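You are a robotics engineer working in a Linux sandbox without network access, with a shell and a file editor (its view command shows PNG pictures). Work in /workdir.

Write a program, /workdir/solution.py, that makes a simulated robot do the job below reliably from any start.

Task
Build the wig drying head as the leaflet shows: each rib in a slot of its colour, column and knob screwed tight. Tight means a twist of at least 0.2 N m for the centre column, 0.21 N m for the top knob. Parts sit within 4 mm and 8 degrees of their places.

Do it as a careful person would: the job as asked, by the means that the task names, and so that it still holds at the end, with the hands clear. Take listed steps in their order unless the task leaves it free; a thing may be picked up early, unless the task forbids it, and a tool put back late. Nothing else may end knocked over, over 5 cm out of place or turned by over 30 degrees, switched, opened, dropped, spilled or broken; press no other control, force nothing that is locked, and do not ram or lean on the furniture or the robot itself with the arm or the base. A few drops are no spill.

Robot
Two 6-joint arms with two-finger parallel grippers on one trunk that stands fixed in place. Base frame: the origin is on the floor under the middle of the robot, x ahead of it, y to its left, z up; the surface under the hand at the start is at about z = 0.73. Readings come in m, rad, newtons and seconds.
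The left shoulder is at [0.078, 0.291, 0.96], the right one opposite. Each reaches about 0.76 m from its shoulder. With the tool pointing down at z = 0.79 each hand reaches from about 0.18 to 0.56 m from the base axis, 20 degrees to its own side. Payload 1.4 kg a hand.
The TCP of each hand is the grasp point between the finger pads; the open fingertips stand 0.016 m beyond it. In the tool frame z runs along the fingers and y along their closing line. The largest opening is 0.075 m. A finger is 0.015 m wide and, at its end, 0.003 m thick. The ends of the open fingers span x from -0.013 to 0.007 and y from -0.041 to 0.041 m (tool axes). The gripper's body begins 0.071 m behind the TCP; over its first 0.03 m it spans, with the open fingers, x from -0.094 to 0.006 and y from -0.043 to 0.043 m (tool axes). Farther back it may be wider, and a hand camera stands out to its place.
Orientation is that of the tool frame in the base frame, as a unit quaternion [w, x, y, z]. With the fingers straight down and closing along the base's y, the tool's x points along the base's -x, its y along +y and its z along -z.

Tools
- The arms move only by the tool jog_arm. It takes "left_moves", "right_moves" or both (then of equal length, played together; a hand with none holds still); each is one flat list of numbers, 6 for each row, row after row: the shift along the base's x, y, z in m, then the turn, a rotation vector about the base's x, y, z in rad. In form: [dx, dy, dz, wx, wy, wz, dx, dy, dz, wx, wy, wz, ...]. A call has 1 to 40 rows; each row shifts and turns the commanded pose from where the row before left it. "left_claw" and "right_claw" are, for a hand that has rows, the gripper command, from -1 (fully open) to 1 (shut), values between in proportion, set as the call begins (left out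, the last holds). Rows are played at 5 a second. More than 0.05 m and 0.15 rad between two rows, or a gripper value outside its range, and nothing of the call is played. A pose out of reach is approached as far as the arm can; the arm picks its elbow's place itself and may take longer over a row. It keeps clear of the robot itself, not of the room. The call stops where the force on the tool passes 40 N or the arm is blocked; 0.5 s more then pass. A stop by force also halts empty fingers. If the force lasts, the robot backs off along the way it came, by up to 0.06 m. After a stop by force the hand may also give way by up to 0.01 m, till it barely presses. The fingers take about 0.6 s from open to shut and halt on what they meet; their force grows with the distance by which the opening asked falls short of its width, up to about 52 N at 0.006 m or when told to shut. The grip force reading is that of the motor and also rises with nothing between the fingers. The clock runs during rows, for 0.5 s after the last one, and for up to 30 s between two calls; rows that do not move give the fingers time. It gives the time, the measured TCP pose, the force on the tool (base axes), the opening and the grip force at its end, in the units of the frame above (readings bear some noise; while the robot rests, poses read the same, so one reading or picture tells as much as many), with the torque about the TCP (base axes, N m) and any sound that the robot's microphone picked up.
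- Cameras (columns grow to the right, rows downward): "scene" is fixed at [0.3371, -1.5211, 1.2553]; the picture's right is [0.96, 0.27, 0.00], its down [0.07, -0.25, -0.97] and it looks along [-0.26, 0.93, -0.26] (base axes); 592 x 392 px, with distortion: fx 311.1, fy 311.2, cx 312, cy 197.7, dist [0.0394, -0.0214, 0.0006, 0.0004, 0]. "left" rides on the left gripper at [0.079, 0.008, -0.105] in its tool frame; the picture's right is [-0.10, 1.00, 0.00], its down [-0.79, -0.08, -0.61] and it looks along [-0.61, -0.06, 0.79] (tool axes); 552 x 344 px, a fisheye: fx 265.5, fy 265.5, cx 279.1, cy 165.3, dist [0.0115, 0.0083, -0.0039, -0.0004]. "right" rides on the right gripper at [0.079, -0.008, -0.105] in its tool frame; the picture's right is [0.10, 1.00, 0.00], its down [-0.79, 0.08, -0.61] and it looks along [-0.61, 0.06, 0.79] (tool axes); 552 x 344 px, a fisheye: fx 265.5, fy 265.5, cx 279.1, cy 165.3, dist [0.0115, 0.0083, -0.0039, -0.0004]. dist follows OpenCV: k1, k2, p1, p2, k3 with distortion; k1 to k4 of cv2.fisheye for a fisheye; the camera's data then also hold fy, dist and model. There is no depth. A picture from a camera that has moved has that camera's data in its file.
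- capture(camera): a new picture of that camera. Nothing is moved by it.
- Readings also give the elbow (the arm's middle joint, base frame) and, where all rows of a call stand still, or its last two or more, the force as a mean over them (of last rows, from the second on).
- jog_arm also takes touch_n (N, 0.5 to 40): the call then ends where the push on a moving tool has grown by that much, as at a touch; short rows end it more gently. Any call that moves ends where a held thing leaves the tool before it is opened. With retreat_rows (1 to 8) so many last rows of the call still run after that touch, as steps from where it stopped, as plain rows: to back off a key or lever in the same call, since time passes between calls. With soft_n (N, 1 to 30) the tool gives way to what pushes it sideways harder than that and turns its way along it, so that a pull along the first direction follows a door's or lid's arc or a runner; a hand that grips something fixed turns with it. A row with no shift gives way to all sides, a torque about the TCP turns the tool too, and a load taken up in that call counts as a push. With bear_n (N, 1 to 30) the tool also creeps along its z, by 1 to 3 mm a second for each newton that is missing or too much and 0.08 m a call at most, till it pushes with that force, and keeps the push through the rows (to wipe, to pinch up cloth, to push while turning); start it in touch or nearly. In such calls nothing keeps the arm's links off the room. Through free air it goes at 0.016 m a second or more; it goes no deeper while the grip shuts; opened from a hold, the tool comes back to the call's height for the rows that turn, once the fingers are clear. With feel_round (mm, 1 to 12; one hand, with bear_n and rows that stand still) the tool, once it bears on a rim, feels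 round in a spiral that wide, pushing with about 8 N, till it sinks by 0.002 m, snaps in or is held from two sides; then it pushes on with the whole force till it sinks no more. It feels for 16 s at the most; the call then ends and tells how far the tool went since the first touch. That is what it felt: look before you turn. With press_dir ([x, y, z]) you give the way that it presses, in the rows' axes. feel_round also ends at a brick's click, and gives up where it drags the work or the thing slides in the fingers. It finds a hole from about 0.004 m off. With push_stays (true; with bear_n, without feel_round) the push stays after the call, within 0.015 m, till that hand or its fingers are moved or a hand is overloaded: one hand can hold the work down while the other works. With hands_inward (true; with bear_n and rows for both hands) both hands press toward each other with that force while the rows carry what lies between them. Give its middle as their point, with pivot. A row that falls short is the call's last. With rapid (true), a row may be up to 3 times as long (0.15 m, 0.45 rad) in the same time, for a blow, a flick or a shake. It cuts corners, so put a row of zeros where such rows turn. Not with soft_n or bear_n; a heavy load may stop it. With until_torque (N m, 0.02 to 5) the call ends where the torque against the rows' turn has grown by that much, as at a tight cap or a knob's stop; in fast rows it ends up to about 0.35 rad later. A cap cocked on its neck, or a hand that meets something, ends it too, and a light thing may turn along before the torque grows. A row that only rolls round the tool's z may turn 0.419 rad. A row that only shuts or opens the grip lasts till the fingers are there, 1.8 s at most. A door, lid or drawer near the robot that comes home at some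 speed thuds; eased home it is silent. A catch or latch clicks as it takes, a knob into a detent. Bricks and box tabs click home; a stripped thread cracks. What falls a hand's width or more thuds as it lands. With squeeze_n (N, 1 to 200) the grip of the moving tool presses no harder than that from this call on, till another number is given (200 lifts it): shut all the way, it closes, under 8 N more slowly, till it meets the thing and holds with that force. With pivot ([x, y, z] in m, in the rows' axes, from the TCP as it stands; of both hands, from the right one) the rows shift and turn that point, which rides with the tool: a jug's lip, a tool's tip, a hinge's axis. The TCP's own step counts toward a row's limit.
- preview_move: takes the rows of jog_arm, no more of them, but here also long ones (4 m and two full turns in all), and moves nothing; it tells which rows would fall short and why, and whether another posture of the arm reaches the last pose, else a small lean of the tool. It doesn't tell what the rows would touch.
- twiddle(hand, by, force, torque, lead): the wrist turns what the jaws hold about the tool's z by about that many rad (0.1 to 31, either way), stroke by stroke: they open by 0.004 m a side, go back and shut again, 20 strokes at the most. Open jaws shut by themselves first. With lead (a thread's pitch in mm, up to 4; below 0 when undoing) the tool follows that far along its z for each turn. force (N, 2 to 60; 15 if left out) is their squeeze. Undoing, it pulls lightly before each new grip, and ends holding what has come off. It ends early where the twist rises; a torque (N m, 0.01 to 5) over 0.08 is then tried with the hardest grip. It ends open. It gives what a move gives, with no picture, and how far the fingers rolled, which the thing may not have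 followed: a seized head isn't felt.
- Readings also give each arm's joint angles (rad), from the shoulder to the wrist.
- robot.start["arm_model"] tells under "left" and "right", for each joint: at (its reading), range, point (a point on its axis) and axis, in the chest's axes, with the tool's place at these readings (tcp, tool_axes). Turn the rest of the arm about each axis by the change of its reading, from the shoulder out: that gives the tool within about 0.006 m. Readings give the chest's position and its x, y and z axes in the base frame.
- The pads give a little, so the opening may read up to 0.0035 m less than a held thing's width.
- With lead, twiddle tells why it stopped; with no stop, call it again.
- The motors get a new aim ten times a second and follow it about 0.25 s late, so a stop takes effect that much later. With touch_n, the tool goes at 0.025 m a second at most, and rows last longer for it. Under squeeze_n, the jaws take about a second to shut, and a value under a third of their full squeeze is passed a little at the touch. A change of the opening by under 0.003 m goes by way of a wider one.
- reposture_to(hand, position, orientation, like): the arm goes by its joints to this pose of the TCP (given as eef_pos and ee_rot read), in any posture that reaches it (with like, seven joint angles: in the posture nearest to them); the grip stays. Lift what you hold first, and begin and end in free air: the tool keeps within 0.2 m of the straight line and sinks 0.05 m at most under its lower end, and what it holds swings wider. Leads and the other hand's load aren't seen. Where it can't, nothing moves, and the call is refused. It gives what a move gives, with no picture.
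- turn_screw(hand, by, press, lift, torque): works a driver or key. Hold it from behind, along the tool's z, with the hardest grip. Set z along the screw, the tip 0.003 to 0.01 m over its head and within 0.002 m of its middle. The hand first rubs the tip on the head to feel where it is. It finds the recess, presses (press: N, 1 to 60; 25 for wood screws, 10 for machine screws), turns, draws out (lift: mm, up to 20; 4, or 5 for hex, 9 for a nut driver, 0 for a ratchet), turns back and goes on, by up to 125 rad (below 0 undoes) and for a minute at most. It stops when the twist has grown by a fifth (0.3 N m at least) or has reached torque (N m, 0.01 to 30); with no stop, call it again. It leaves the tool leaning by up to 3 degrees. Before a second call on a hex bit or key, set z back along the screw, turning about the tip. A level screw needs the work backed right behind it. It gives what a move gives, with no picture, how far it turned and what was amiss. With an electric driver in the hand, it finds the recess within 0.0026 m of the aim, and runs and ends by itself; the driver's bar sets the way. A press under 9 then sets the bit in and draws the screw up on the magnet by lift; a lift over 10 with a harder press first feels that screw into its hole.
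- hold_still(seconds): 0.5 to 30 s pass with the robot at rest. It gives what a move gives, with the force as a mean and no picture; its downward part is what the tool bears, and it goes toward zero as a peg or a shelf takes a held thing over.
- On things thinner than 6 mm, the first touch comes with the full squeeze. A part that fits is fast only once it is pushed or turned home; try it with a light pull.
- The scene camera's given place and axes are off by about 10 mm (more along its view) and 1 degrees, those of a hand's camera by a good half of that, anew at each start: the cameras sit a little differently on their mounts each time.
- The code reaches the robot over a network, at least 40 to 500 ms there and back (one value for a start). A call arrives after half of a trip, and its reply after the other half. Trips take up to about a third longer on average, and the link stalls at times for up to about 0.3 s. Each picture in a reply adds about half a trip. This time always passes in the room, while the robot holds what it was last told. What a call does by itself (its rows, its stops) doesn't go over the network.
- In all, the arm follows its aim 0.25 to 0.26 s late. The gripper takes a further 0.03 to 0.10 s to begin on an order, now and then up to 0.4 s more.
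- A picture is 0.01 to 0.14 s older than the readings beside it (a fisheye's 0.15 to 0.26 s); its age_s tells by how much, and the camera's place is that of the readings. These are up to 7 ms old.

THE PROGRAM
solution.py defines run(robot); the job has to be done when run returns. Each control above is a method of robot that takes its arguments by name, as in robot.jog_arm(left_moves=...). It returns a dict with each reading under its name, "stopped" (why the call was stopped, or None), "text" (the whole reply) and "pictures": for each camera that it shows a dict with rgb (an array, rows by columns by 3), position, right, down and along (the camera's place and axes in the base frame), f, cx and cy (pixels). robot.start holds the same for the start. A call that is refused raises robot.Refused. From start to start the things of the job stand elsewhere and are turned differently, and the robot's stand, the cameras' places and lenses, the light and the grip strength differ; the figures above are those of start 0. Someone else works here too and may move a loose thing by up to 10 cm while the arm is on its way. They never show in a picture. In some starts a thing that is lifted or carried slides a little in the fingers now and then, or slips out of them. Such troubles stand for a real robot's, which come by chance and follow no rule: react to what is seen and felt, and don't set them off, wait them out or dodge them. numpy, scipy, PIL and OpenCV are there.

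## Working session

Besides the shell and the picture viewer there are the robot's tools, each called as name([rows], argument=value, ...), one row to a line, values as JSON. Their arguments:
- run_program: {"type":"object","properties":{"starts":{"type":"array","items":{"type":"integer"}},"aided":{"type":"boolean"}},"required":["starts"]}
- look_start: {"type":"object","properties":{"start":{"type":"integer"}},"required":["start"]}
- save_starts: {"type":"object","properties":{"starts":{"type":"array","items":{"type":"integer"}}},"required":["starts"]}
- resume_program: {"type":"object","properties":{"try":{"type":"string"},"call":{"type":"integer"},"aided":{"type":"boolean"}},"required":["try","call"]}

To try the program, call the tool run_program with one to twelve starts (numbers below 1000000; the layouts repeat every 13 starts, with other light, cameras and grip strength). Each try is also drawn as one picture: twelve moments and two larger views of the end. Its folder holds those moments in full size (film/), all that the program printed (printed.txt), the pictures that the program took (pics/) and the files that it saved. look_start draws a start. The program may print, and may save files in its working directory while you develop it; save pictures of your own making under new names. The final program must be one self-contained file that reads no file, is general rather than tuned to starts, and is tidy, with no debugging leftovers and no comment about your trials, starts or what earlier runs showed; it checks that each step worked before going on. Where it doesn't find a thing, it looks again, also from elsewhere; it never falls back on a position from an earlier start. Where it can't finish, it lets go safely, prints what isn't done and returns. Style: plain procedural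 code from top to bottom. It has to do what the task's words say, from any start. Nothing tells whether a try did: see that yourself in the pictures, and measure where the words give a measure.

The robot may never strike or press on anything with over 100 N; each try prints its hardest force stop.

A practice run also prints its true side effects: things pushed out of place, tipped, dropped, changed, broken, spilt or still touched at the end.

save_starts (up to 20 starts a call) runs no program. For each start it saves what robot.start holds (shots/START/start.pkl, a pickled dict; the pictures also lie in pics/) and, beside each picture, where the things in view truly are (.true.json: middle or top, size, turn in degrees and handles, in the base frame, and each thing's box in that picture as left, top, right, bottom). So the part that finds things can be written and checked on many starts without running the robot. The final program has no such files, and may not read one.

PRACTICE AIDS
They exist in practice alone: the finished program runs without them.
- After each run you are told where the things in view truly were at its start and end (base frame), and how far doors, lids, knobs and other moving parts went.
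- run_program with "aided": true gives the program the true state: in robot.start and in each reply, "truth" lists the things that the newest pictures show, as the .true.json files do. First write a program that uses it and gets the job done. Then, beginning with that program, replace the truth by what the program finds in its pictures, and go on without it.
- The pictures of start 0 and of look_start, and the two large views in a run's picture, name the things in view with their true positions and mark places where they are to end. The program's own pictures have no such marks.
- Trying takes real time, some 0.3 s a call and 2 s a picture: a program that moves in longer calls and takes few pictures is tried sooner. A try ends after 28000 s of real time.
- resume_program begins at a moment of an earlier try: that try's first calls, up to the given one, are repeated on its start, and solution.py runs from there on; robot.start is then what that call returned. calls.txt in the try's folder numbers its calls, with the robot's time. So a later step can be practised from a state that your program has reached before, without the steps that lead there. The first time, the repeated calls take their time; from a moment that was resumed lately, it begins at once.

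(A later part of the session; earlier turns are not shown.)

```bash
cd /workdir && wc -l src/*.py && cat src/a_base.py
```

```text
  390 src/a_base.py
  343 src/b_vision.py
  196 src/c_find.py
  330 src/d_motion.py
   95 src/e_search.py
  607 src/f_handle.py
   61 src/g_run.py
 2022 total
"""Builds the wig drying head: dish, sleeve, hub, column, eight ribs, crown and knob.

Every hand-camera picture is matched against outline models of the parts and the fingers. One
Kalman filter keeps the poses of the parts, the way they sit in the fingers and the errors of
the arms and camera mounts. Moves are planned in joint space around all that the filter knows.
"""
from collections import namedtuple
from contextlib import contextmanager, suppress
from functools import lru_cache

import cv2
import numpy as np
from numpy.linalg import inv, norm
from scipy.linalg import block_diag
from scipy.spatial import ConvexHull, cKDTree
from scipy.spatial.transform import Rotation

MM = 1e-3
HANDS = ("left", "right")
OTHER = {"left": "right", "right": "left"}
UP = np.array([0., 0., 1.])
TABLE = 0.73
OPEN = 0.075

S = {}  # the state of the run; wake() fills it


# ---------------------------------------------------------------- poses

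def unit(v):
    return v / (norm(v, axis=-1, keepdims=True) + 1e-12)


def rot(v):
    return cv2.Rodrigues(np.array(v, float))[0]


def cross(a, b):
    return a[..., [1, 2, 0]] * b[..., [2, 0, 1]] - a[..., [2, 0, 1]] * b[..., [1, 2, 0]]


def frame(p=(0, 0, 0), R=np.eye(3)):
    T = np.eye(4)
    T[:3, :3], T[:3, 3] = R, p
    return T


def level(x=0, y=0, z=0, yaw=0):
    """A level frame, turned by yaw degrees."""
    return frame([x, y, z], rot(UP * np.radians(yaw)))


def yaw_of(T):
    return np.degrees(np.arctan2(T[1, 0], T[0, 0]))


def pointing(p, heading, pitch):
    """A tool pose: fingers down, then pitched up by so many degrees toward the heading."""
    return level(*p, heading) @ frame(R=rot([0, -np.radians(pitch), 0]) @ np.diag([-1., 1, -1]))


def put(T, P):
    """Points P under one pose or under a stack of poses."""
    if T.ndim == 2:
        return np.asarray(P) @ T[:3, :3].T + T[:3, 3]
    return np.asarray(P) @ T[:, :3, :3].transpose(0, 2, 1) + T[:, None, :3, 3]


def shifted(T, step):
    T = T.copy()
    T[..., :3, 3] += step
    return T


def turned(T, turn, about):
    R = rot(turn)
    return frame(about - R @ about, R) @ T


def gap(A, B):
    """Shift and rotation vector, in base axes, that lead from pose A to pose B."""
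    R = B[..., :3, :3] @ np.swapaxes(A[..., :3, :3], -1, -2)
    return np.concatenate([B[..., :3, 3] - A[..., :3, 3], Rotation.from_matrix(R).as_rotvec()], -1)


def nearest_rotation(M):
    u, _, v = np.linalg.svd(M)
    return u @ v


# ---------------------------------------------------------------- shapes (sizes in mm)
# A shape is a list of pieces. A piece may have edges to be matched in pictures (point, direction,
# normals and widths of the two faces that meet there) and a solid that hides things and is avoided.

def line(a, b, n1, n2, w1=.01, w2=.01):
    a, b = np.array(a, float), np.array(b, float)
    n = max(1, round(norm(b - a) / .003))
    return np.c_[a + (b - a) * ((np.arange(n) + .5) / n)[:, None],
                 np.tile(np.r_[unit(b - a), n1, n2, w1, w2], (n, 1))]


def marks(colour, lines):
    """Lines that always show: (from, to, direction that leads away from the colour)."""
    edges = [line(np.multiply(a, MM), np.multiply(b, MM), n, n) for a, b, n in lines]
    return dict(colour=colour, edges=np.vstack(edges), walls=[])


def hull(points):
    P = np.array(points) * MM
    middle = (P.min(0) + P.max(0)) / 2
    return dict(planes=np.unique(ConvexHull(P).equations.round(6), axis=0), corners=P, middle=middle,
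                radius=norm(P - middle, axis=1).max() * 1.03)


def solid(colour, profile, half=None, mute=()):
    """A counter-clockwise (x, z) profile, spun round z or, with half, drawn out along y.

    Corners (spun) or sides (drawn out) listed in mute are not looked for in pictures."""
    o = np.array(profile, float)
    low = o.min(0) - 40
    grid = np.ones((np.ptp(o, axis=0) * 4 + 321).astype(int)[::-1], np.uint8)
    cv2.fillPoly(grid, [np.round((o - low) * 4).astype(np.int32)], 0)
    if half is None:
        ring = np.arange(16) * np.pi / 8
        piece = hull([(x * np.cos(a), x * np.sin(a), z) for x, z in o for a in ring])
        piece["planes"][:, 3] -= .02 * o[:, 0].max() * MM
    else:
        piece = hull([(x, y, z) for x, z in o for y in (-half, half)])
    o = o * MM
    side = np.roll(o, -1, 0) - o
    length, out = norm(side, axis=1), unit(side)[:, ::-1] * [1, -1]
    edges, walls = [np.zeros((0, 14))], []
    for i in set(range(len(o))) - set(mute):
        corner = out[i - 1, 0] * out[i, 1] - out[i - 1, 1] * out[i, 0]
        if half is None:
            n = int(np.clip(o[i, 0] * 2500, 16, 110))
            c, s = np.cos(np.arange(n) * 2 * np.pi / n), np.sin(np.arange(n) * 2 * np.pi / n)
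            p, n1, n2 = (np.c_[v[0] * c, v[0] * s, np.full(n, v[1])] for v in (o[i], out[i - 1], out[i]))
            if o[i, 0] > 0 and corner > .05:
                edges.append(np.c_[p, -s, c, 0 * c, n1, n2, np.tile(length[[i - 1, i]], (n, 1))])
            if out[i, 0] > .95:
                walls.append((o[i], o[i] + side[i]))
        else:
            p, step, n1, n2 = (np.array([v[0], 0, v[1]]) for v in (o[i], side[i], out[i - 1], out[i]))
            y = np.array([0, half * MM, 0])
            edges += [line(p + s * y, p + step + s * y, n2, [0, s, 0], 2 * half * MM) for s in (-1, 1)]
            if corner > .7:
                edges.append(line(p - y, p + y, n1, n2, length[i - 1], length[i]))
    piece.update(colour=colour, edges=np.vstack(edges), walls=walls, half=half, low=low * MM,
                 grid=cv2.distanceTransform(grid, cv2.DIST_L2, 5) * MM / 4)
    return piece


def distance(piece, P):
    """How far points, given in the piece's own axes, lie outside its solid."""
    across = np.hypot(P[..., 0], P[..., 1]) if piece["half"] is None else P[..., 0]
    at = (np.stack([across, P[..., 2]], -1) - piece["low"]) * 4 / MM
    cell = np.clip(at, 0, np.array(piece["grid"].shape[::-1]) - 1)
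    i = (cell + .5).astype(int)
    d = piece["grid"][i[..., 1], i[..., 0]] + norm(at - cell, axis=-1) * MM / 4
    if piece["half"] is None:
        return d
    return np.hypot(d, np.maximum(np.abs(P[..., 1]) - piece["half"] * MM, 0))


def stud(base, top):
    return solid("any", [(0, base), (4, base), (4, top - 1.2), (3, top), (0, top)], mute=(1, 3))


SLOT_COLOURS = ["yellow", "purple", "pink", "purple"] * 2  # every 45 degrees from the hub's x
BULGE = {"yellow": -10, "purple": 0, "pink": 10}
RIB_PROFILE = np.array([  # x, z and the share of the bulge that adds to x
    (-11.3, 0, 0), (11.3, 0, 0), (13, 1.8, 0), (13, 11.8, 0), (19.5, 11.8, 0), (19.7, 15.5, 0), (20.6, 21, .83),
    (27.9, 30, .96), (32.3, 39.7, 1), (34.4, 49.8, 1), (34.7, 59.6, .96), (33.3, 70.1, .95), (29.6, 81.7, .88),
    (23.9, 91.5, .82), (15.8, 100.8, .71), (6.8, 107.9, .6), (-3, 113.3, .46), (-13.2, 117.7, .22), (-23, 121, 0),
    (-24, 129, 0), (-31.8, 129, 0), (-31.8, 111.7, 0), (-28.8, 106.7, 0), (-20, 103.1, .2), (-10, 98.8, .43),
    (-.9, 93.8, .62), (7, 87.2, .72), (13.5, 78, .85), (17.5, 67.9, .92), (19, 57.4, .97), (17.9, 47.1, 1),
    (13.6, 37.2, .96), (7.2, 30.7, .75), (-4, 22.2, .12), (-9.6, 21.3, 0), (-18.2, 16.2, 0), (-18.2, 11.8, 0),
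    (-13, 11.8, 0), (-13, 1.8, 0)])
RIB_SPANS = [(9, 30), (11, 28), (13, 26), (15, 24), (17, 23), (19, 22)]  # pairs of corners across the band
SLOT_RADIUS = .0491


def rib_profile(colour):
    profile = RIB_PROFILE[:, :2] + np.outer(RIB_PROFILE[:, 2], [BULGE[colour], 0])
    profile[6:8, 0] = profile[6:8, 0].clip(min=19)  # the shoulder stands out beyond a narrow band
    return profile


def make_shapes():
    hub = [solid("white", [(0, 0), (71, 0), (71, 12), (17.8, 12), (17.8, 25.7), (0, 25.7)], mute=(1,))]
    for k, colour in enumerate(SLOT_COLOURS):
        R = level(yaw=45 * k)[:3, :3]
        strips = [l for s in (-1, 1) for l in (((38, 9 * s, 12), (62, 9 * s, 12), (0, s, 0)),
                                               ((38, 4 * s, 12), (38, 9 * s, 12), (-1, 0, 0)),
                                               ((62, 4 * s, 12), (62, 9 * s, 12), (1, 0, 0)))]
        hub.append(marks(colour, [[R @ v for v in l] for l in strips]))
    shapes = {
        "foot": [solid("black", [(0, 0), (71.9, 0), (71.9, 9.7), (50, 15.8), (0, 15.8)], mute=(3,)),
                 solid("any", [(0, 16), (8.3, 16), (8.3, 98.3), (0, 98.3)], mute=range(4)), stud(98, 112)],
        "post": [solid("any", [(-4.5, 16), (4.5, 16), (4.5, 98.3), (-4.5, 98.3)], 7, mute=(0,))],
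        "dish": [solid("teal", [(8.8, 0), (70, 0), (79.7, 16), (77.5, 16), (68, 3), (16.5, 3), (16.5, 17.7),
                                (8.8, 17.7)], mute=(0, 3, 5))],
        "sleeve": [solid("white", [(8.8, 0), (16, 0), (16, 40), (8.8, 40)], mute=(0,))],
        "hub": hub,
        "column": [solid("black", [(0, 0), (12.35, 0), (12.35, 103.8), (0, 103.8)]), stud(104, 122)],
        "crown": [solid("white", [(4.4, 7), (31, 7), (31, 0), (33.8, 0), (33.8, 7.6), (29, 12.8), (4.4, 12.8)],
                        mute=(0, 2))],
        "knob": [solid("teal", [(0, 0), (14.8, 0), (14.8, 13.5), (13.6, 13.5), (13.6, 17.5), (0, 17.5)], mute=(2,))],
        "holder": [solid("wood", [(-45, 0), (45, 0), (45, 17.7), (-45, 17.7)], 89.8)]}
    for colour in BULGE:
        shapes[colour] = [solid(colour, rib_profile(colour), 2.5)]
    return shapes


@lru_cache(None)
def gripper_shape(opening):
    """Finger edges as the hand's own camera sees them, then the solids of the gripper."""
    lines = []
    solids = [hull([(x, y, z) for x in (-94, 10) for y in (-48, 48) for z in (-160, -72)])]
    for s, outer in ((1, [(6.9, 24.2, -46.1), (8.7, 6.2, -9.2), (9.6, 1.6, 13.3)]),
                     (-1, [(9.8, 19.3, -45), (8.9, 6.6, -12.4), (8.7, 1.9, 15.2)])):
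        def side(points):
            return np.array(points, float) * [1, s, 1] + [0, s * opening / MM / 2, 0]
        o, i = side(outer + [(7, 0, 16)]), side([(-3.6, 0, 16), (-19, 0, -2.7), (-38, 0, -33)])
        lines += [(o[0], o[1], [0, s, 0]), (o[1], o[2], [0, s, 0]), (o[2], o[3], [0, 0, 1])]
        if opening > .04:
            lines += [(i[0], i[1], [0, -s, 0]), (i[1], i[2], [0, -s, 0])]
        waist = [(9.5, 0, -12), (9.5, 8, -12), (-26, 0, -12), (-20, 8, -12)]
        solids += [hull(side(waist + [(x, y, 16.5) for x in (-4.5, 9.5) for y in (0, 2.5)])),
                   hull(side(waist + [(9, 0, -72), (9, 27, -45), (9, 28, -72), (-64, 0, -72), (-45, 20, -45),
                                      (-64, 20, -72)])),
                   hull(side([(x, y, z) for x in (-64, 9) for y in (-25 if s > 0 else 0, 28) for z in (-85, -65)]))]
    return [marks("black", lines)], solids


# ---------------------------------------------------------------- arms

JOINTS = [0, 1, 3, 4, 5, 6]  # the readings that belong to real joints
SLACK = np.array([5, 13, 12, 9, 7, 7]) * 1e-3  # rad by which friction holds a joint back
SPRING = np.array([80, 80, 80, 20, 10, 10])  # N m a rad


def chain(hand, Q):
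    """For rows of joint angles: the tool poses, and the place and direction of each joint's axis."""
    arm = S["arm"][hand]
    T = np.tile(arm["chest"], (len(Q), 1, 1))
    points, axes = [], []
    for k, (axis, point) in enumerate(zip(arm["axes"], arm["points"])):
        points.append(T[:, :3, :3] @ point + T[:, :3, 3])
        axes.append(T[:, :3, :3] @ axis)
        angle = (Q[:, k] - arm["zero"][k])[:, None, None]
        T = T @ (np.eye(4) + np.sin(angle) * arm["screws"][k] + (1 - np.cos(angle)) * arm["squares"][k])
    return T @ arm["flange"], np.stack(points, 1), np.stack(axes, 1)


def jacobian(T, points, axes):
    return np.concatenate([cross(axes, T[:, None, :3, 3] - points), axes], 2).transpose(0, 2, 1)


def tool_poses(hand, Q):
    """Where the tool truly is when the joints read Q."""
    return chain(hand, np.atleast_2d(Q) + S["arm"][hand]["bias"])[0] @ S["tool"][hand]["place"]


def joints_for(hand, poses):
    """Readings that bring the tool to true poses, and the room (rad) left to the joints' ends."""
    arm = S["arm"][hand]
    goal = np.reshape(poses, (-1, 4, 4)) @ inv(S["tool"][hand]["place"])
    wrist = put(goal, [[-.043, 0, -.18]])[:, 0] - arm["base"]
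    bearing = np.arctan2(wrist[:, 1], wrist[:, 0])
    back = goal[:, :3, 0] - goal[:, :3, 2]
    roll = np.arctan2(-back[:, 1], -back[:, 0]) - bearing
    Q = np.tile([0, .4, 1.8, .6, 1.57, 0], (len(goal), 1))
    Q[:, 0], Q[:, 5] = -bearing, np.clip((roll + np.pi) % (2 * np.pi) - np.pi, -2, 2)
    weight = np.array([1, 1, 1, .25, .25, .25])
    error = np.ones(len(goal))
    for _ in range(30):
        busy = error > 2e-5
        if not busy.any():
            break
        T, points, axes = chain(hand, Q[busy])
        miss = gap(T, goal[busy]) * weight
        J = jacobian(T, points, axes) * weight[:, None]
        step = (J.transpose(0, 2, 1) @ np.linalg.solve(J @ J.transpose(0, 2, 1) + 5e-5 * np.eye(6), miss[..., None]))[..., 0]
        step /= np.maximum(1, np.abs(step).max(1, keepdims=True) / .4)
        Q[busy] = np.clip(Q[busy] + step, arm["low"] - .1, arm["high"] + .1)
        error[busy] = norm(miss, axis=1)
    Q -= arm["bias"]
    room = np.minimum(Q - arm["low"], arm["high"] - Q)
    room[:, 2] = np.minimum(room[:, 2], Q[:, 2] - .5)  # an arm near full stretch has no room either
    return Q, np.where(error < 2e-4, room.min(1), -1)


# ---------------------------------------------------------------- the filter
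# A node has a place in its parent's axes and six numbers of the filter's state: a shift and a turn
# in its own axes. The root of each hand is its arm, whose six numbers are errors of the readings.

def doubt(node, shift, turn, add=False):
    """Sets, or adds to, how unsure a node's place is (mm and degrees, in its own axes)."""
    at = node["at"]
    if not add:
        S["P"][at, :] = S["P"][:, at] = 0
    S["P"][at, at] += np.diag(np.r_[np.ones(3) * shift * MM, np.radians(np.ones(3) * turn)] ** 2)


def new_node(parent, place, shift=0, turn=0, **more):
    n = len(S["P"])
    S["P"], S["x"] = np.pad(S["P"], (0, 6)), np.zeros(n + 6)
    node = dict(parent=parent, place=place, at=slice(n, n + 6), **more)
    S["nodes"].append(node)
    doubt(node, shift, turn)
    return node


def attach(node, parent, place, shift, turn, play=None):
    """Gives a node a new parent; play is how far it may be found to have moved there later."""
    node.update(parent=parent, place=place, play=play or ([5, 5, 0], [0, 0, 3]))
    doubt(node, shift, turn)


def arm_state(arm):
    q = arm["q"] + arm["bias"] + S["x"][arm["at"]]
    if not np.array_equal(q, arm.get("solved")):
        T, points, axes = (v[0] for v in chain(arm["hand"], q[None]))
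        arm.update(solved=q, state=(T, np.c_[cross(points, axes), axes].T))
    return arm["state"]


def pose(node):
    if "bias" in node:
        return arm_state(node)[0]
    x = S["x"][node["at"]]
    T = node["place"] @ frame(x[:3], rot(x[3:])) if x.any() else node["place"]
    return pose(node["parent"]) @ T if node["parent"] else T


def twist_of(node):
    """How the filter's state moves a node: the velocity at the origin, then the rate of turn."""
    twist = twist_of(node["parent"]) if node["parent"] else np.zeros((6, len(S["x"])))
    own = twist[:, node["at"]]
    if "bias" in node:
        own[:] = arm_state(node)[1]
    else:
        T = pose(node)
        own[:3, :3] = own[3:, 3:] = T[:3, :3]
        own[:3, 3:] = cross(T[:3, 3], T[:3, :3].T).T
    return twist


def rides_on(node, carrier):
    return node is carrier or (node["parent"] is not None and rides_on(node["parent"], carrier))


def told_pose(reply, hand):
    w, x, y, z = reply[hand + "_ee_rot"]
    return frame(reply[hand + "_eef_pos"], Rotation.from_quat([x, y, z, w]).as_matrix())


def wake(robot):
    start = robot.start
    S.clear()
    S.update(robot=robot, reply=start, shapes=make_shapes(), P=np.zeros((0, 0)), nodes=[], things=[],
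             arm={}, tool={}, camera={}, lens={}, table_colour={}, missing=[], held=dict.fromkeys(HANDS),
             dice=np.random.default_rng(0))
    S["table"] = new_node(None, level(z=TABLE), [0, 0, 1], 0)
    chest = frame(start["chest position"], nearest_rotation(np.array(start["chest axes"]).T))
    for hand in HANDS:
        model = start["arm_model"][hand]
        axes, points, limits = (np.array(model[key])[JOINTS] for key in ("axis", "point", "range"))
        screws = np.zeros((6, 4, 4))
        screws[:, :3, :3] = cross(np.eye(3), unit(axes)[:, None])
        screws[:, :3, 3] = cross(points, unit(axes))
        q = np.array(start[hand + "_joint angles"])[JOINTS]
        arm = S["arm"][hand] = new_node(
            None, None, hand=hand, chest=chest, axes=unit(axes), points=points, screws=screws,
            squares=screws @ screws, zero=np.array(model["at"])[JOINTS], low=limits[:, 0], high=limits[:, 1],
            flange=frame(model["tcp"], nearest_rotation(np.array(model["tool_axes"]).T)),
            base=put(chest, points[0]), bias=np.zeros(6), q=q, aim=q, goal=q, lead=np.zeros(6),
            opening=round(start[hand + "_opening"], 4))
        J = jacobian(*chain(hand, q[None]))[0, :3]
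        S["P"][arm["at"], arm["at"]] = inv(np.eye(6) / .035 ** 2 + J.T @ J / .008 ** 2)
        tool = S["tool"][hand] = new_node(arm, np.eye(4), 3, [1, 1, 1.5], name="fingers")
        picture = start["pictures"][hand]
        eye = frame(picture["position"], nearest_rotation(np.array([picture[k] for k in ("right", "down", "along")]).T))
        S["camera"][hand] = new_node(tool, inv(told_pose(start, hand)) @ eye, 5, .5)
        S["lens"][hand] = dict(hand=hand, f=np.array([picture["f"], picture["fy"]]), k=picture["dist"],
                               centre=np.array([picture["cx"], picture["cy"]]),
                               size=np.array(picture["rgb"].shape[1::-1]))
```

```bash
cd /workdir && cat src/d_motion.py
```

```text
# ---------------------------------------------------------------- keeping clear

class Trouble(Exception):
    """A step did not work out."""


def skin(corners, spacing):
    """Points all over the surface of a convex hull."""
    points = []
    for a, b, c in corners[ConvexHull(corners).simplices]:
        n = int(max(norm(a - b), norm(b - c), norm(a - c)) / spacing) + 1
        points += [(i * a + j * b + (n - i - j) * c) / n for i in range(n + 1) for j in range(n + 1 - i)]
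    points = np.vstack([corners, points])
    return points[np.unique(np.round(points / spacing), axis=0, return_index=True)[1]]


@lru_cache(None)
def gripper_skin(opening_mm, fine):
    spacings = np.array([20] + [4, 10, 16] * 2) * MM * (1 if fine else 2)
    return np.vstack([skin(piece["corners"], spacing)
                      for piece, spacing in zip(gripper_shape(opening_mm * MM)[1], spacings)])


def load_of(hand, skip=()):
    """The outline points of what a hand holds, in its tool axes."""
    tool = S["tool"][hand]
    held = [t for t in S["things"] if rides_on(t, tool) and not any(t is s for s in skip)]
    return np.vstack([np.zeros((0, 3))] + [put(inv(pose(tool)) @ pose(t), piece["edges"][::3, :3])
                                           for t in held for piece in t["shape"]])


def body(hand, Q, opening, load, fine=False):
    """Spheres (centres for each row of Q, radii) that cover an arm: upper arm, forearm, hand and load."""
    T, joints, _ = chain(hand, np.atleast_2d(Q) + S["arm"][hand]["bias"])
    T = T @ S["tool"][hand]["place"]
    links = [joints[:, 0] - UP * .03, joints[:, 0] + UP * .02]
    links += [joints[:, k] + (joints[:, k + 1] - joints[:, k]) * share
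              for k, n in ((1, 7), (2, 7), (3, 2), (4, 1)) for share in np.arange(n) / n]
    camera = [(0, 0, -.16), (.04, 0, -.14), (.081, .008 if hand == "left" else -.008, -.11)]
    points = np.vstack([camera, gripper_skin(round(opening / MM), fine), load])
    radii = np.r_[[.045] * 2, [.04] * 7, [.048] * 7, [.038] * 3, .03, .03, .024, np.zeros(len(points) - 3)]
    return np.concatenate([np.stack(links, 1), put(T, points)], 1), radii


def gaps_to_things(centres, radii, things):
    gaps = np.full(centres.shape[:2], .06)
    flat = centres.reshape(-1, 3)
    low = np.flatnonzero(flat[:, 2] < TABLE + .31)
    for thing in things:
        T = pose(thing)
        k = low[np.abs(flat[low, 0] - T[0, 3]) < .18]
        k = k[np.abs(flat[k, 1] - T[1, 3]) < .18]
        P = put(inv(T), flat[k])
        for piece in (p for p in thing["shape"] if "grid" in p):
            margin = .035 + radii[k % len(radii), None]
            near = ((P > piece["corners"].min(0) - margin) & (P < piece["corners"].max(0) + margin)).all(1)
            gaps.flat[k[near]] = np.minimum(gaps.flat[k[near]], distance(piece, P[near]) - radii[k[near] % len(radii)])
    return gaps.min(1)


def gaps_to_robot(hand, centres, radii, rival, rival_load):
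    """Gaps to the trunk, the arm's own upper part and the other arm at the readings in rival."""
    ahead, own = centres[:, 19:], radii[19:]
    plate = norm(np.maximum(np.abs(ahead - [0, 0, .83]) - [.165, .43, .027], 0), axis=-1) - own
    gaps = [plate.min(1), (np.hypot(centres[..., 0], centres[..., 1]) - radii - .05).min(1)]
    gaps += [(norm(ahead[:, :60] - centres[:, k:k + 1], axis=-1) - own[:60] - radii[k]).min(1) for k in (0, 1, 3, 5)]
    if rival is not None:
        other = OTHER[hand]
        points, sizes = body(other, rival, S["arm"][other]["opening"], rival_load)
        radii = radii.copy()
        radii[16:19] = sizes[16:19] = .052  # the robot keeps well away from its wrists
        tree = cKDTree(points[:, 22:].reshape(-1, 3))
        gaps.append((tree.query(centres, distance_upper_bound=.14)[0] - radii - .02).min(1))
        gaps += [(norm(centres - centre, axis=-1) - size - radii - .02).min(1)
                 for centre, size in zip(points[:, 9:22].reshape(-1, 3), np.tile(sizes[9:22], len(points)))]
    return np.min(gaps, 0)


def outward(poses):
    """How far out over the table hands at these poses reach; up to 1, they stay out of its unseen back part."""
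    P = put(poses, [(0, 0, 0), (-.094, 0, -.072), (-.04, 0, -.2), (.1, 0, -.11)])
    return np.hypot(P[..., 0] + .1 - .5 * (P[..., 2] - .82).clip(0, .2), P[..., 1] * .7).max(1) / .66


def clearance(hand, Q, opening=None, load=None, skip=(), rival=None, fine=False):
    """For each row of Q, the gaps to the table, to the things that are not skipped and to the robot."""
    opening = S["arm"][hand]["opening"] if opening is None else opening
    centres, radii = body(hand, Q, opening, load_of(hand) if load is None else load, fine)
    things = [t for t in S["things"] if not any(rides_on(t, s) for s in [*skip, *S["tool"].values()])]
    return np.c_[(centres[:, 2:, 2] - radii[2:]).min(1) - TABLE, gaps_to_things(centres, radii, things),
                 gaps_to_robot(hand, centres, radii, rival, load_of(OTHER[hand], skip))]


# ---------------------------------------------------------------- moving

def note(reply):
    """Takes in a reply's readings. The tool's pose reads finer than the joints do, so both are used."""
    S["reply"] = reply
    for hand, arm in S["arm"].items():
        q = np.array(reply[hand + "_joint angles"])[JOINTS]
        T, points, axes = chain(hand, q[None])
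        weight = np.array([8, 8, 8, .7, .7, .7])
        J = jacobian(T, points, axes)[0] * weight[:, None]
        q += np.linalg.solve(J.T @ J + np.eye(6), J.T @ (gap(T[0], told_pose(reply, hand)) * weight))
        change = np.abs(q - arm["q"]).max()
        if change > .002:
            doubt(S["tool"][hand], min(.4 + 4 * change, 1.5), min(.06 + .6 * change, .25), add=True)
            if S["held"][hand] is not None:
                doubt(S["held"][hand], .15, .15, add=True)
        arm.update(q=q, opening=round(reply[hand + "_opening"], 4))


def rows_between(hand, aims, speed):
    """Rows for jog_arm that follow straight lines in joint space."""
    fine = np.vstack([np.linspace(a, b, 25) for a, b in zip(aims, aims[1:])])
    T = chain(hand, fine)[0]
    steps = gap(T[:-1], T[1:])
    length = np.maximum(norm(steps[:, :3], axis=1) / .048, norm(steps[:, 3:], axis=1) / .145)
    time = np.r_[0, np.cumsum(length / speed + 1e-9)]
    ticks = np.linspace(0, time[-1], int(time[-1]) + 2)
    T = chain(hand, np.array([np.interp(ticks, time, q) for q in fine.T]).T)[0]
    return gap(T[:-1], T[1:])


def play(hand, rows, opening=None, **options):
    arm = S["arm"][hand]
    if opening is not None:
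        options[hand + "_claw"] = float(np.clip(1 - 2 * opening / OPEN, -1, 1))
    rows = np.diff(np.cumsum(rows, 0).round(4), axis=0, prepend=0)  # the robot keeps four decimals
    for first in range(0, len(rows), 40):
        reply = S["robot"].jog_arm(**{hand + "_moves": rows[first:first + 40].ravel().tolist()}, **options)
        note(reply)
        if reply["stopped"] or hand + " hand out of reach" in reply["text"]:
            lead = arm["lead"] * (not reply["stopped"])  # the command now lies where the hand has got to
            arm.update(aim=arm["q"] + lead, goal=arm["q"], lead=lead)
            raise Trouble(f"the {hand} hand was stopped: {reply['stopped'] or 'out of reach'}")


def drive(hand, Q, speed=1, opening=None, push=(0, 0, 0), halts=False, wait=0, **options):
    """Leads the joints through the readings Q, aiming ahead by their slack and by what a push (N) bends them.

    With halts, the hand stands still for a moment at each; it stands still for wait rows at first."""
    arm = S["arm"][hand]
    rows, aims, last, lead = [np.zeros((wait, 6))], [arm["aim"]], arm["q"], arm["lead"]
    for k, (q, force) in enumerate(zip(Q, np.broadcast_to(push, (len(Q), 3)))):
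        lead, before = np.where(np.abs(q - last) > .001, np.sign(q - last) * SLACK, lead), lead
        ahead = lead + force @ jacobian(*chain(hand, q[None]))[0, :3] / SPRING
        aims += [aims[-1] + lead - before + (q - last) * .1, q + ahead]
        last = q
        if halts or k == len(Q) - 1:
            rows += [rows_between(hand, aims, speed), np.zeros((int(halts), 6))]
            aims = aims[-1:]
    arm.update(aim=aims[-1], goal=last, lead=lead)
    play(hand, np.vstack(rows), opening, **options, **{"rapid": True} if speed > 1 else {})


def reachable(hand, poses):
    Q, room = joints_for(hand, poses)
    if room.min() < 0:
        raise Trouble(f"out of the {hand} arm's reach")
    return Q


def glide(hand, poses, speed=.4, **options):
    """Leads the tool along straight lines through true poses."""
    way, last = [], pose(S["tool"][hand])
    for T in poses:
        step = gap(last, T)
        n = int(max(norm(step[:3]) / .025, norm(step[3:]) / .15)) + 1
        way += [frame(last[:3, 3] + step[:3] * s, rot(step[3:] * s) @ last[:3, :3]) for s in np.arange(1, n + 1) / n]
        last = T
    drive(hand, reachable(hand, way), speed, **options)


def back_off(hand, length=.035):
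    """Draws the tool back along its fingers, as far as the arm reaches."""
    Q, room = joints_for(hand, [pose(S["tool"][hand]) @ level(z=-length * share) for share in (.25, .5, .75, 1)])
    if room[0] > .01:
        with suppress(Trouble):
            drive(hand, Q[np.minimum.accumulate(room) > .01], .4)


def learn(hand, share=.3):
    """After a move through free air, puts a share of its error down to a drift of the robot's command."""
    arm = S["arm"][hand]
    arm["aim"] = arm["aim"] + share * np.clip(arm["q"] - arm["goal"], -.03, .03)


def home_in(hand, goal, speed=.4, near=.0018):
    """Leads the tool to a true pose in free air, and makes up for it if it misses by more than near."""
    glide(hand, [goal], speed)
    for _ in range(2):
        if norm(gap(pose(S["tool"][hand]), goal)[:3]) > near:
            learn(hand, .6)
            drive(hand, reachable(hand, goal))
    learn(hand)


def set_fingers(hand, opening, **options):
    with suppress(Trouble):  # a hand under strain may be reported short of its pose; the fingers move all the same
        play(hand, np.zeros((1, 6)), opening, **options)


def find_way(hand, goal, opening):
    """Readings to pass through on a clear way to the goal, found by growing a tree from either end."""
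    arm, dice = S["arm"][hand], S["dice"]
    load, rival = load_of(hand), S["arm"][OTHER[hand]]["q"]
    lever = np.array([.45, .45, .35, .2, .15, .1])  # about how far a joint moves the hand
    ends = np.array([arm["q"], goal])

    def gaps(Q):
        return clearance(hand, Q, max(opening, arm["opening"]), load, rival=rival) + [0, 0, .012]

    def advance(a, b):
        """The readings on the line from a to b, as far as it is clear."""
        line = np.linspace(a, b, int(norm((b - a) * lever) / .015) + 2)
        for first in range(0, len(line), 8):
            Q = line[first:first + 8]
            apart = np.maximum(norm((Q[:, None] - ends) * lever, axis=-1)[..., None] - near, 0)
            clear = (gaps(Q) >= np.minimum(margin, (at_ends - .003 + .25 * apart).min(1))).all(1)
            clear &= outward(tool_poses(hand, Q)) < bound
            if not clear.all():
                return line[:max(first + np.argmin(clear) - 1, 1)]
        return line

    def grow(tree, target):
        way = min(tree, key=lambda w: norm((w[-1] - target) * lever))
        tree.append(way + [advance(way[-1], target)[-1]])
        return tree[-1]

    def straighten(way):
        for k in range(len(way) - 1, 0, -1):
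            if k == 1 or np.array_equal(advance(way[0], way[k])[-1], way[k]):
                return [way[k]] + straighten(way[k:])
        return []

    at_ends, bound = gaps(ends), max(outward(tool_poses(hand, ends)).max() + .03, 1)
    raised, room = joints_for(hand, [shifted(T, UP * up) for up in (.06, .12, .18) for T in tool_poses(hand, ends)])
    trees = [[[q]] for q in ends]
    for turn in range(-1, 400):
        margin, near = (.022, .04) if turn < 60 else (.014, .1)
        side = turn % 2
        target = ends[side] + (ends[1 - side] - ends[side]) * dice.uniform(0, .6) + dice.normal(0, .07, 6) / lever
        if turn < 6:
            target = raised[turn] if turn >= 0 and room[turn] > .04 else ends[side]
        way = grow(trees[side], np.clip(target, np.minimum(arm["low"] + .04, ends.min(0)),
                                        np.maximum(arm["high"] - .04, ends.max(0))))
        back = grow(trees[1 - side], way[-1])
        if np.array_equal(back[-1], way[-1]):
            way = way + back[-2::-1]
            return straighten(way[::-1] if side else way)
    raise Trouble(f"no clear way for the {hand} hand")


def untangle():
    """Parts the two hands by a small step, in the first direction that the robot allows."""
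    steps = unit(S["dice"].normal(size=(60, 3))) * .03
    moves = []
    for hand in HANDS:
        arm, rival = S["arm"][hand], S["arm"][OTHER[hand]]["q"]
        now = clearance(hand, arm["q"], rival=rival)[0]
        if now[2] > min(.03, clearance(hand, arm["q"])[0, 2] - MM):
            return
        Q, room = joints_for(hand, [shifted(pose(S["tool"][hand]), step) for step in steps])
        for q, gaps in zip(Q[room > .02], clearance(hand, Q, rival=rival)[room > .02]):
            if (gaps > np.minimum(now, [.01, .01, 1])).all():
                moves.append((gaps[2] - now[2] - .02 * (S["held"][hand] is not None), hand, q))
    for _, hand, q in sorted(moves, key=lambda move: -move[0])[:30:2]:
        with suppress(Trouble):
            return drive(hand, [q], .4)


def travel(hand, goal, opening=None, shoo=True):
    """Moves to the readings by a clear way; with shoo, the other hand is sent to its rest if it bars the way."""
    arm = S["arm"][hand]
    for attempt in range(3):
        try:
            way = find_way(hand, goal, arm["opening"] if opening is None else opening)
            drive(hand, way, opening=opening, halts=True)
            return learn(hand)
        except Trouble:
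            if attempt == 1 + shoo:
                raise
        untangle()
        if shoo and attempt == 0:
            rest(OTHER[hand])


def rest(hand):
    side = 1 if hand == "left" else -1
    travel(hand, reachable(hand, pointing([.3, .32 * side, 1.04], 0, 10))[0], shoo=False)


def travel_to_any(hand, goals, opening=None, shoo=True):
    """Moves to the first of the goals to which there is a way."""
    for goal in goals[:4]:
        try:
            return travel(hand, goal, opening, shoo)
        except Trouble as trouble:
            print(trouble)
    raise Trouble(f"no place for the {hand} hand to go to")


def make_room(hand, Q):
    """Sends the other hand to its rest if it is near any of these readings of the hand."""
    if clearance(hand, Q, rival=S["arm"][OTHER[hand]]["q"])[:, 2].min() < min(.035, clearance(hand, Q)[:, 2].min()):
        rest(OTHER[hand])


def viewpoints(hand, focus, nearest, farthest, rival=(), lowest=TABLE):
    """Clear readings from which the hand's camera looks at the focus past the fingers."""
    arm, dice = S["arm"][hand], S["dice"]
    bearing = np.degrees(np.arctan2(*(focus - arm["base"])[1::-1]))
    others = np.vstack([S["arm"][OTHER[hand]]["q"], *rival])
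    found = np.zeros((0, 6))
    for attempt in range(12):
        poses = np.array([pointing([0, 0, 0], bearing + heading, pitch) @ level(yaw=roll)
                          for heading, pitch, roll in dice.uniform([-120, -20, -25], [120, 80, 25], (400, 3))])
        sight = unit(dice.uniform([-.42, -.15, 1], [-.1, .15, 1], (400, 3))) * dice.uniform(nearest, farthest + .012 * attempt, (400, 1))
        poses[:, :3, 3] = focus - np.einsum("nij,nj->ni", poses[:, :3, :3], sight + S["camera"][hand]["place"][:3, 3])
        poses = poses[(poses[:, 2, 3] > lowest) & (outward(poses) < 1)]
        Q, room = joints_for(hand, poses)
        Q = Q[room > .08]
        if len(Q):
            found = np.vstack([found, Q[(clearance(hand, Q, OPEN, rival=others) > [.03, .025, .025]).all(1)]])
        if len(found) > 40 - 3 * attempt:
            break
    return found[np.argsort(np.abs(found - arm["q"]).max(1))][:40]
```

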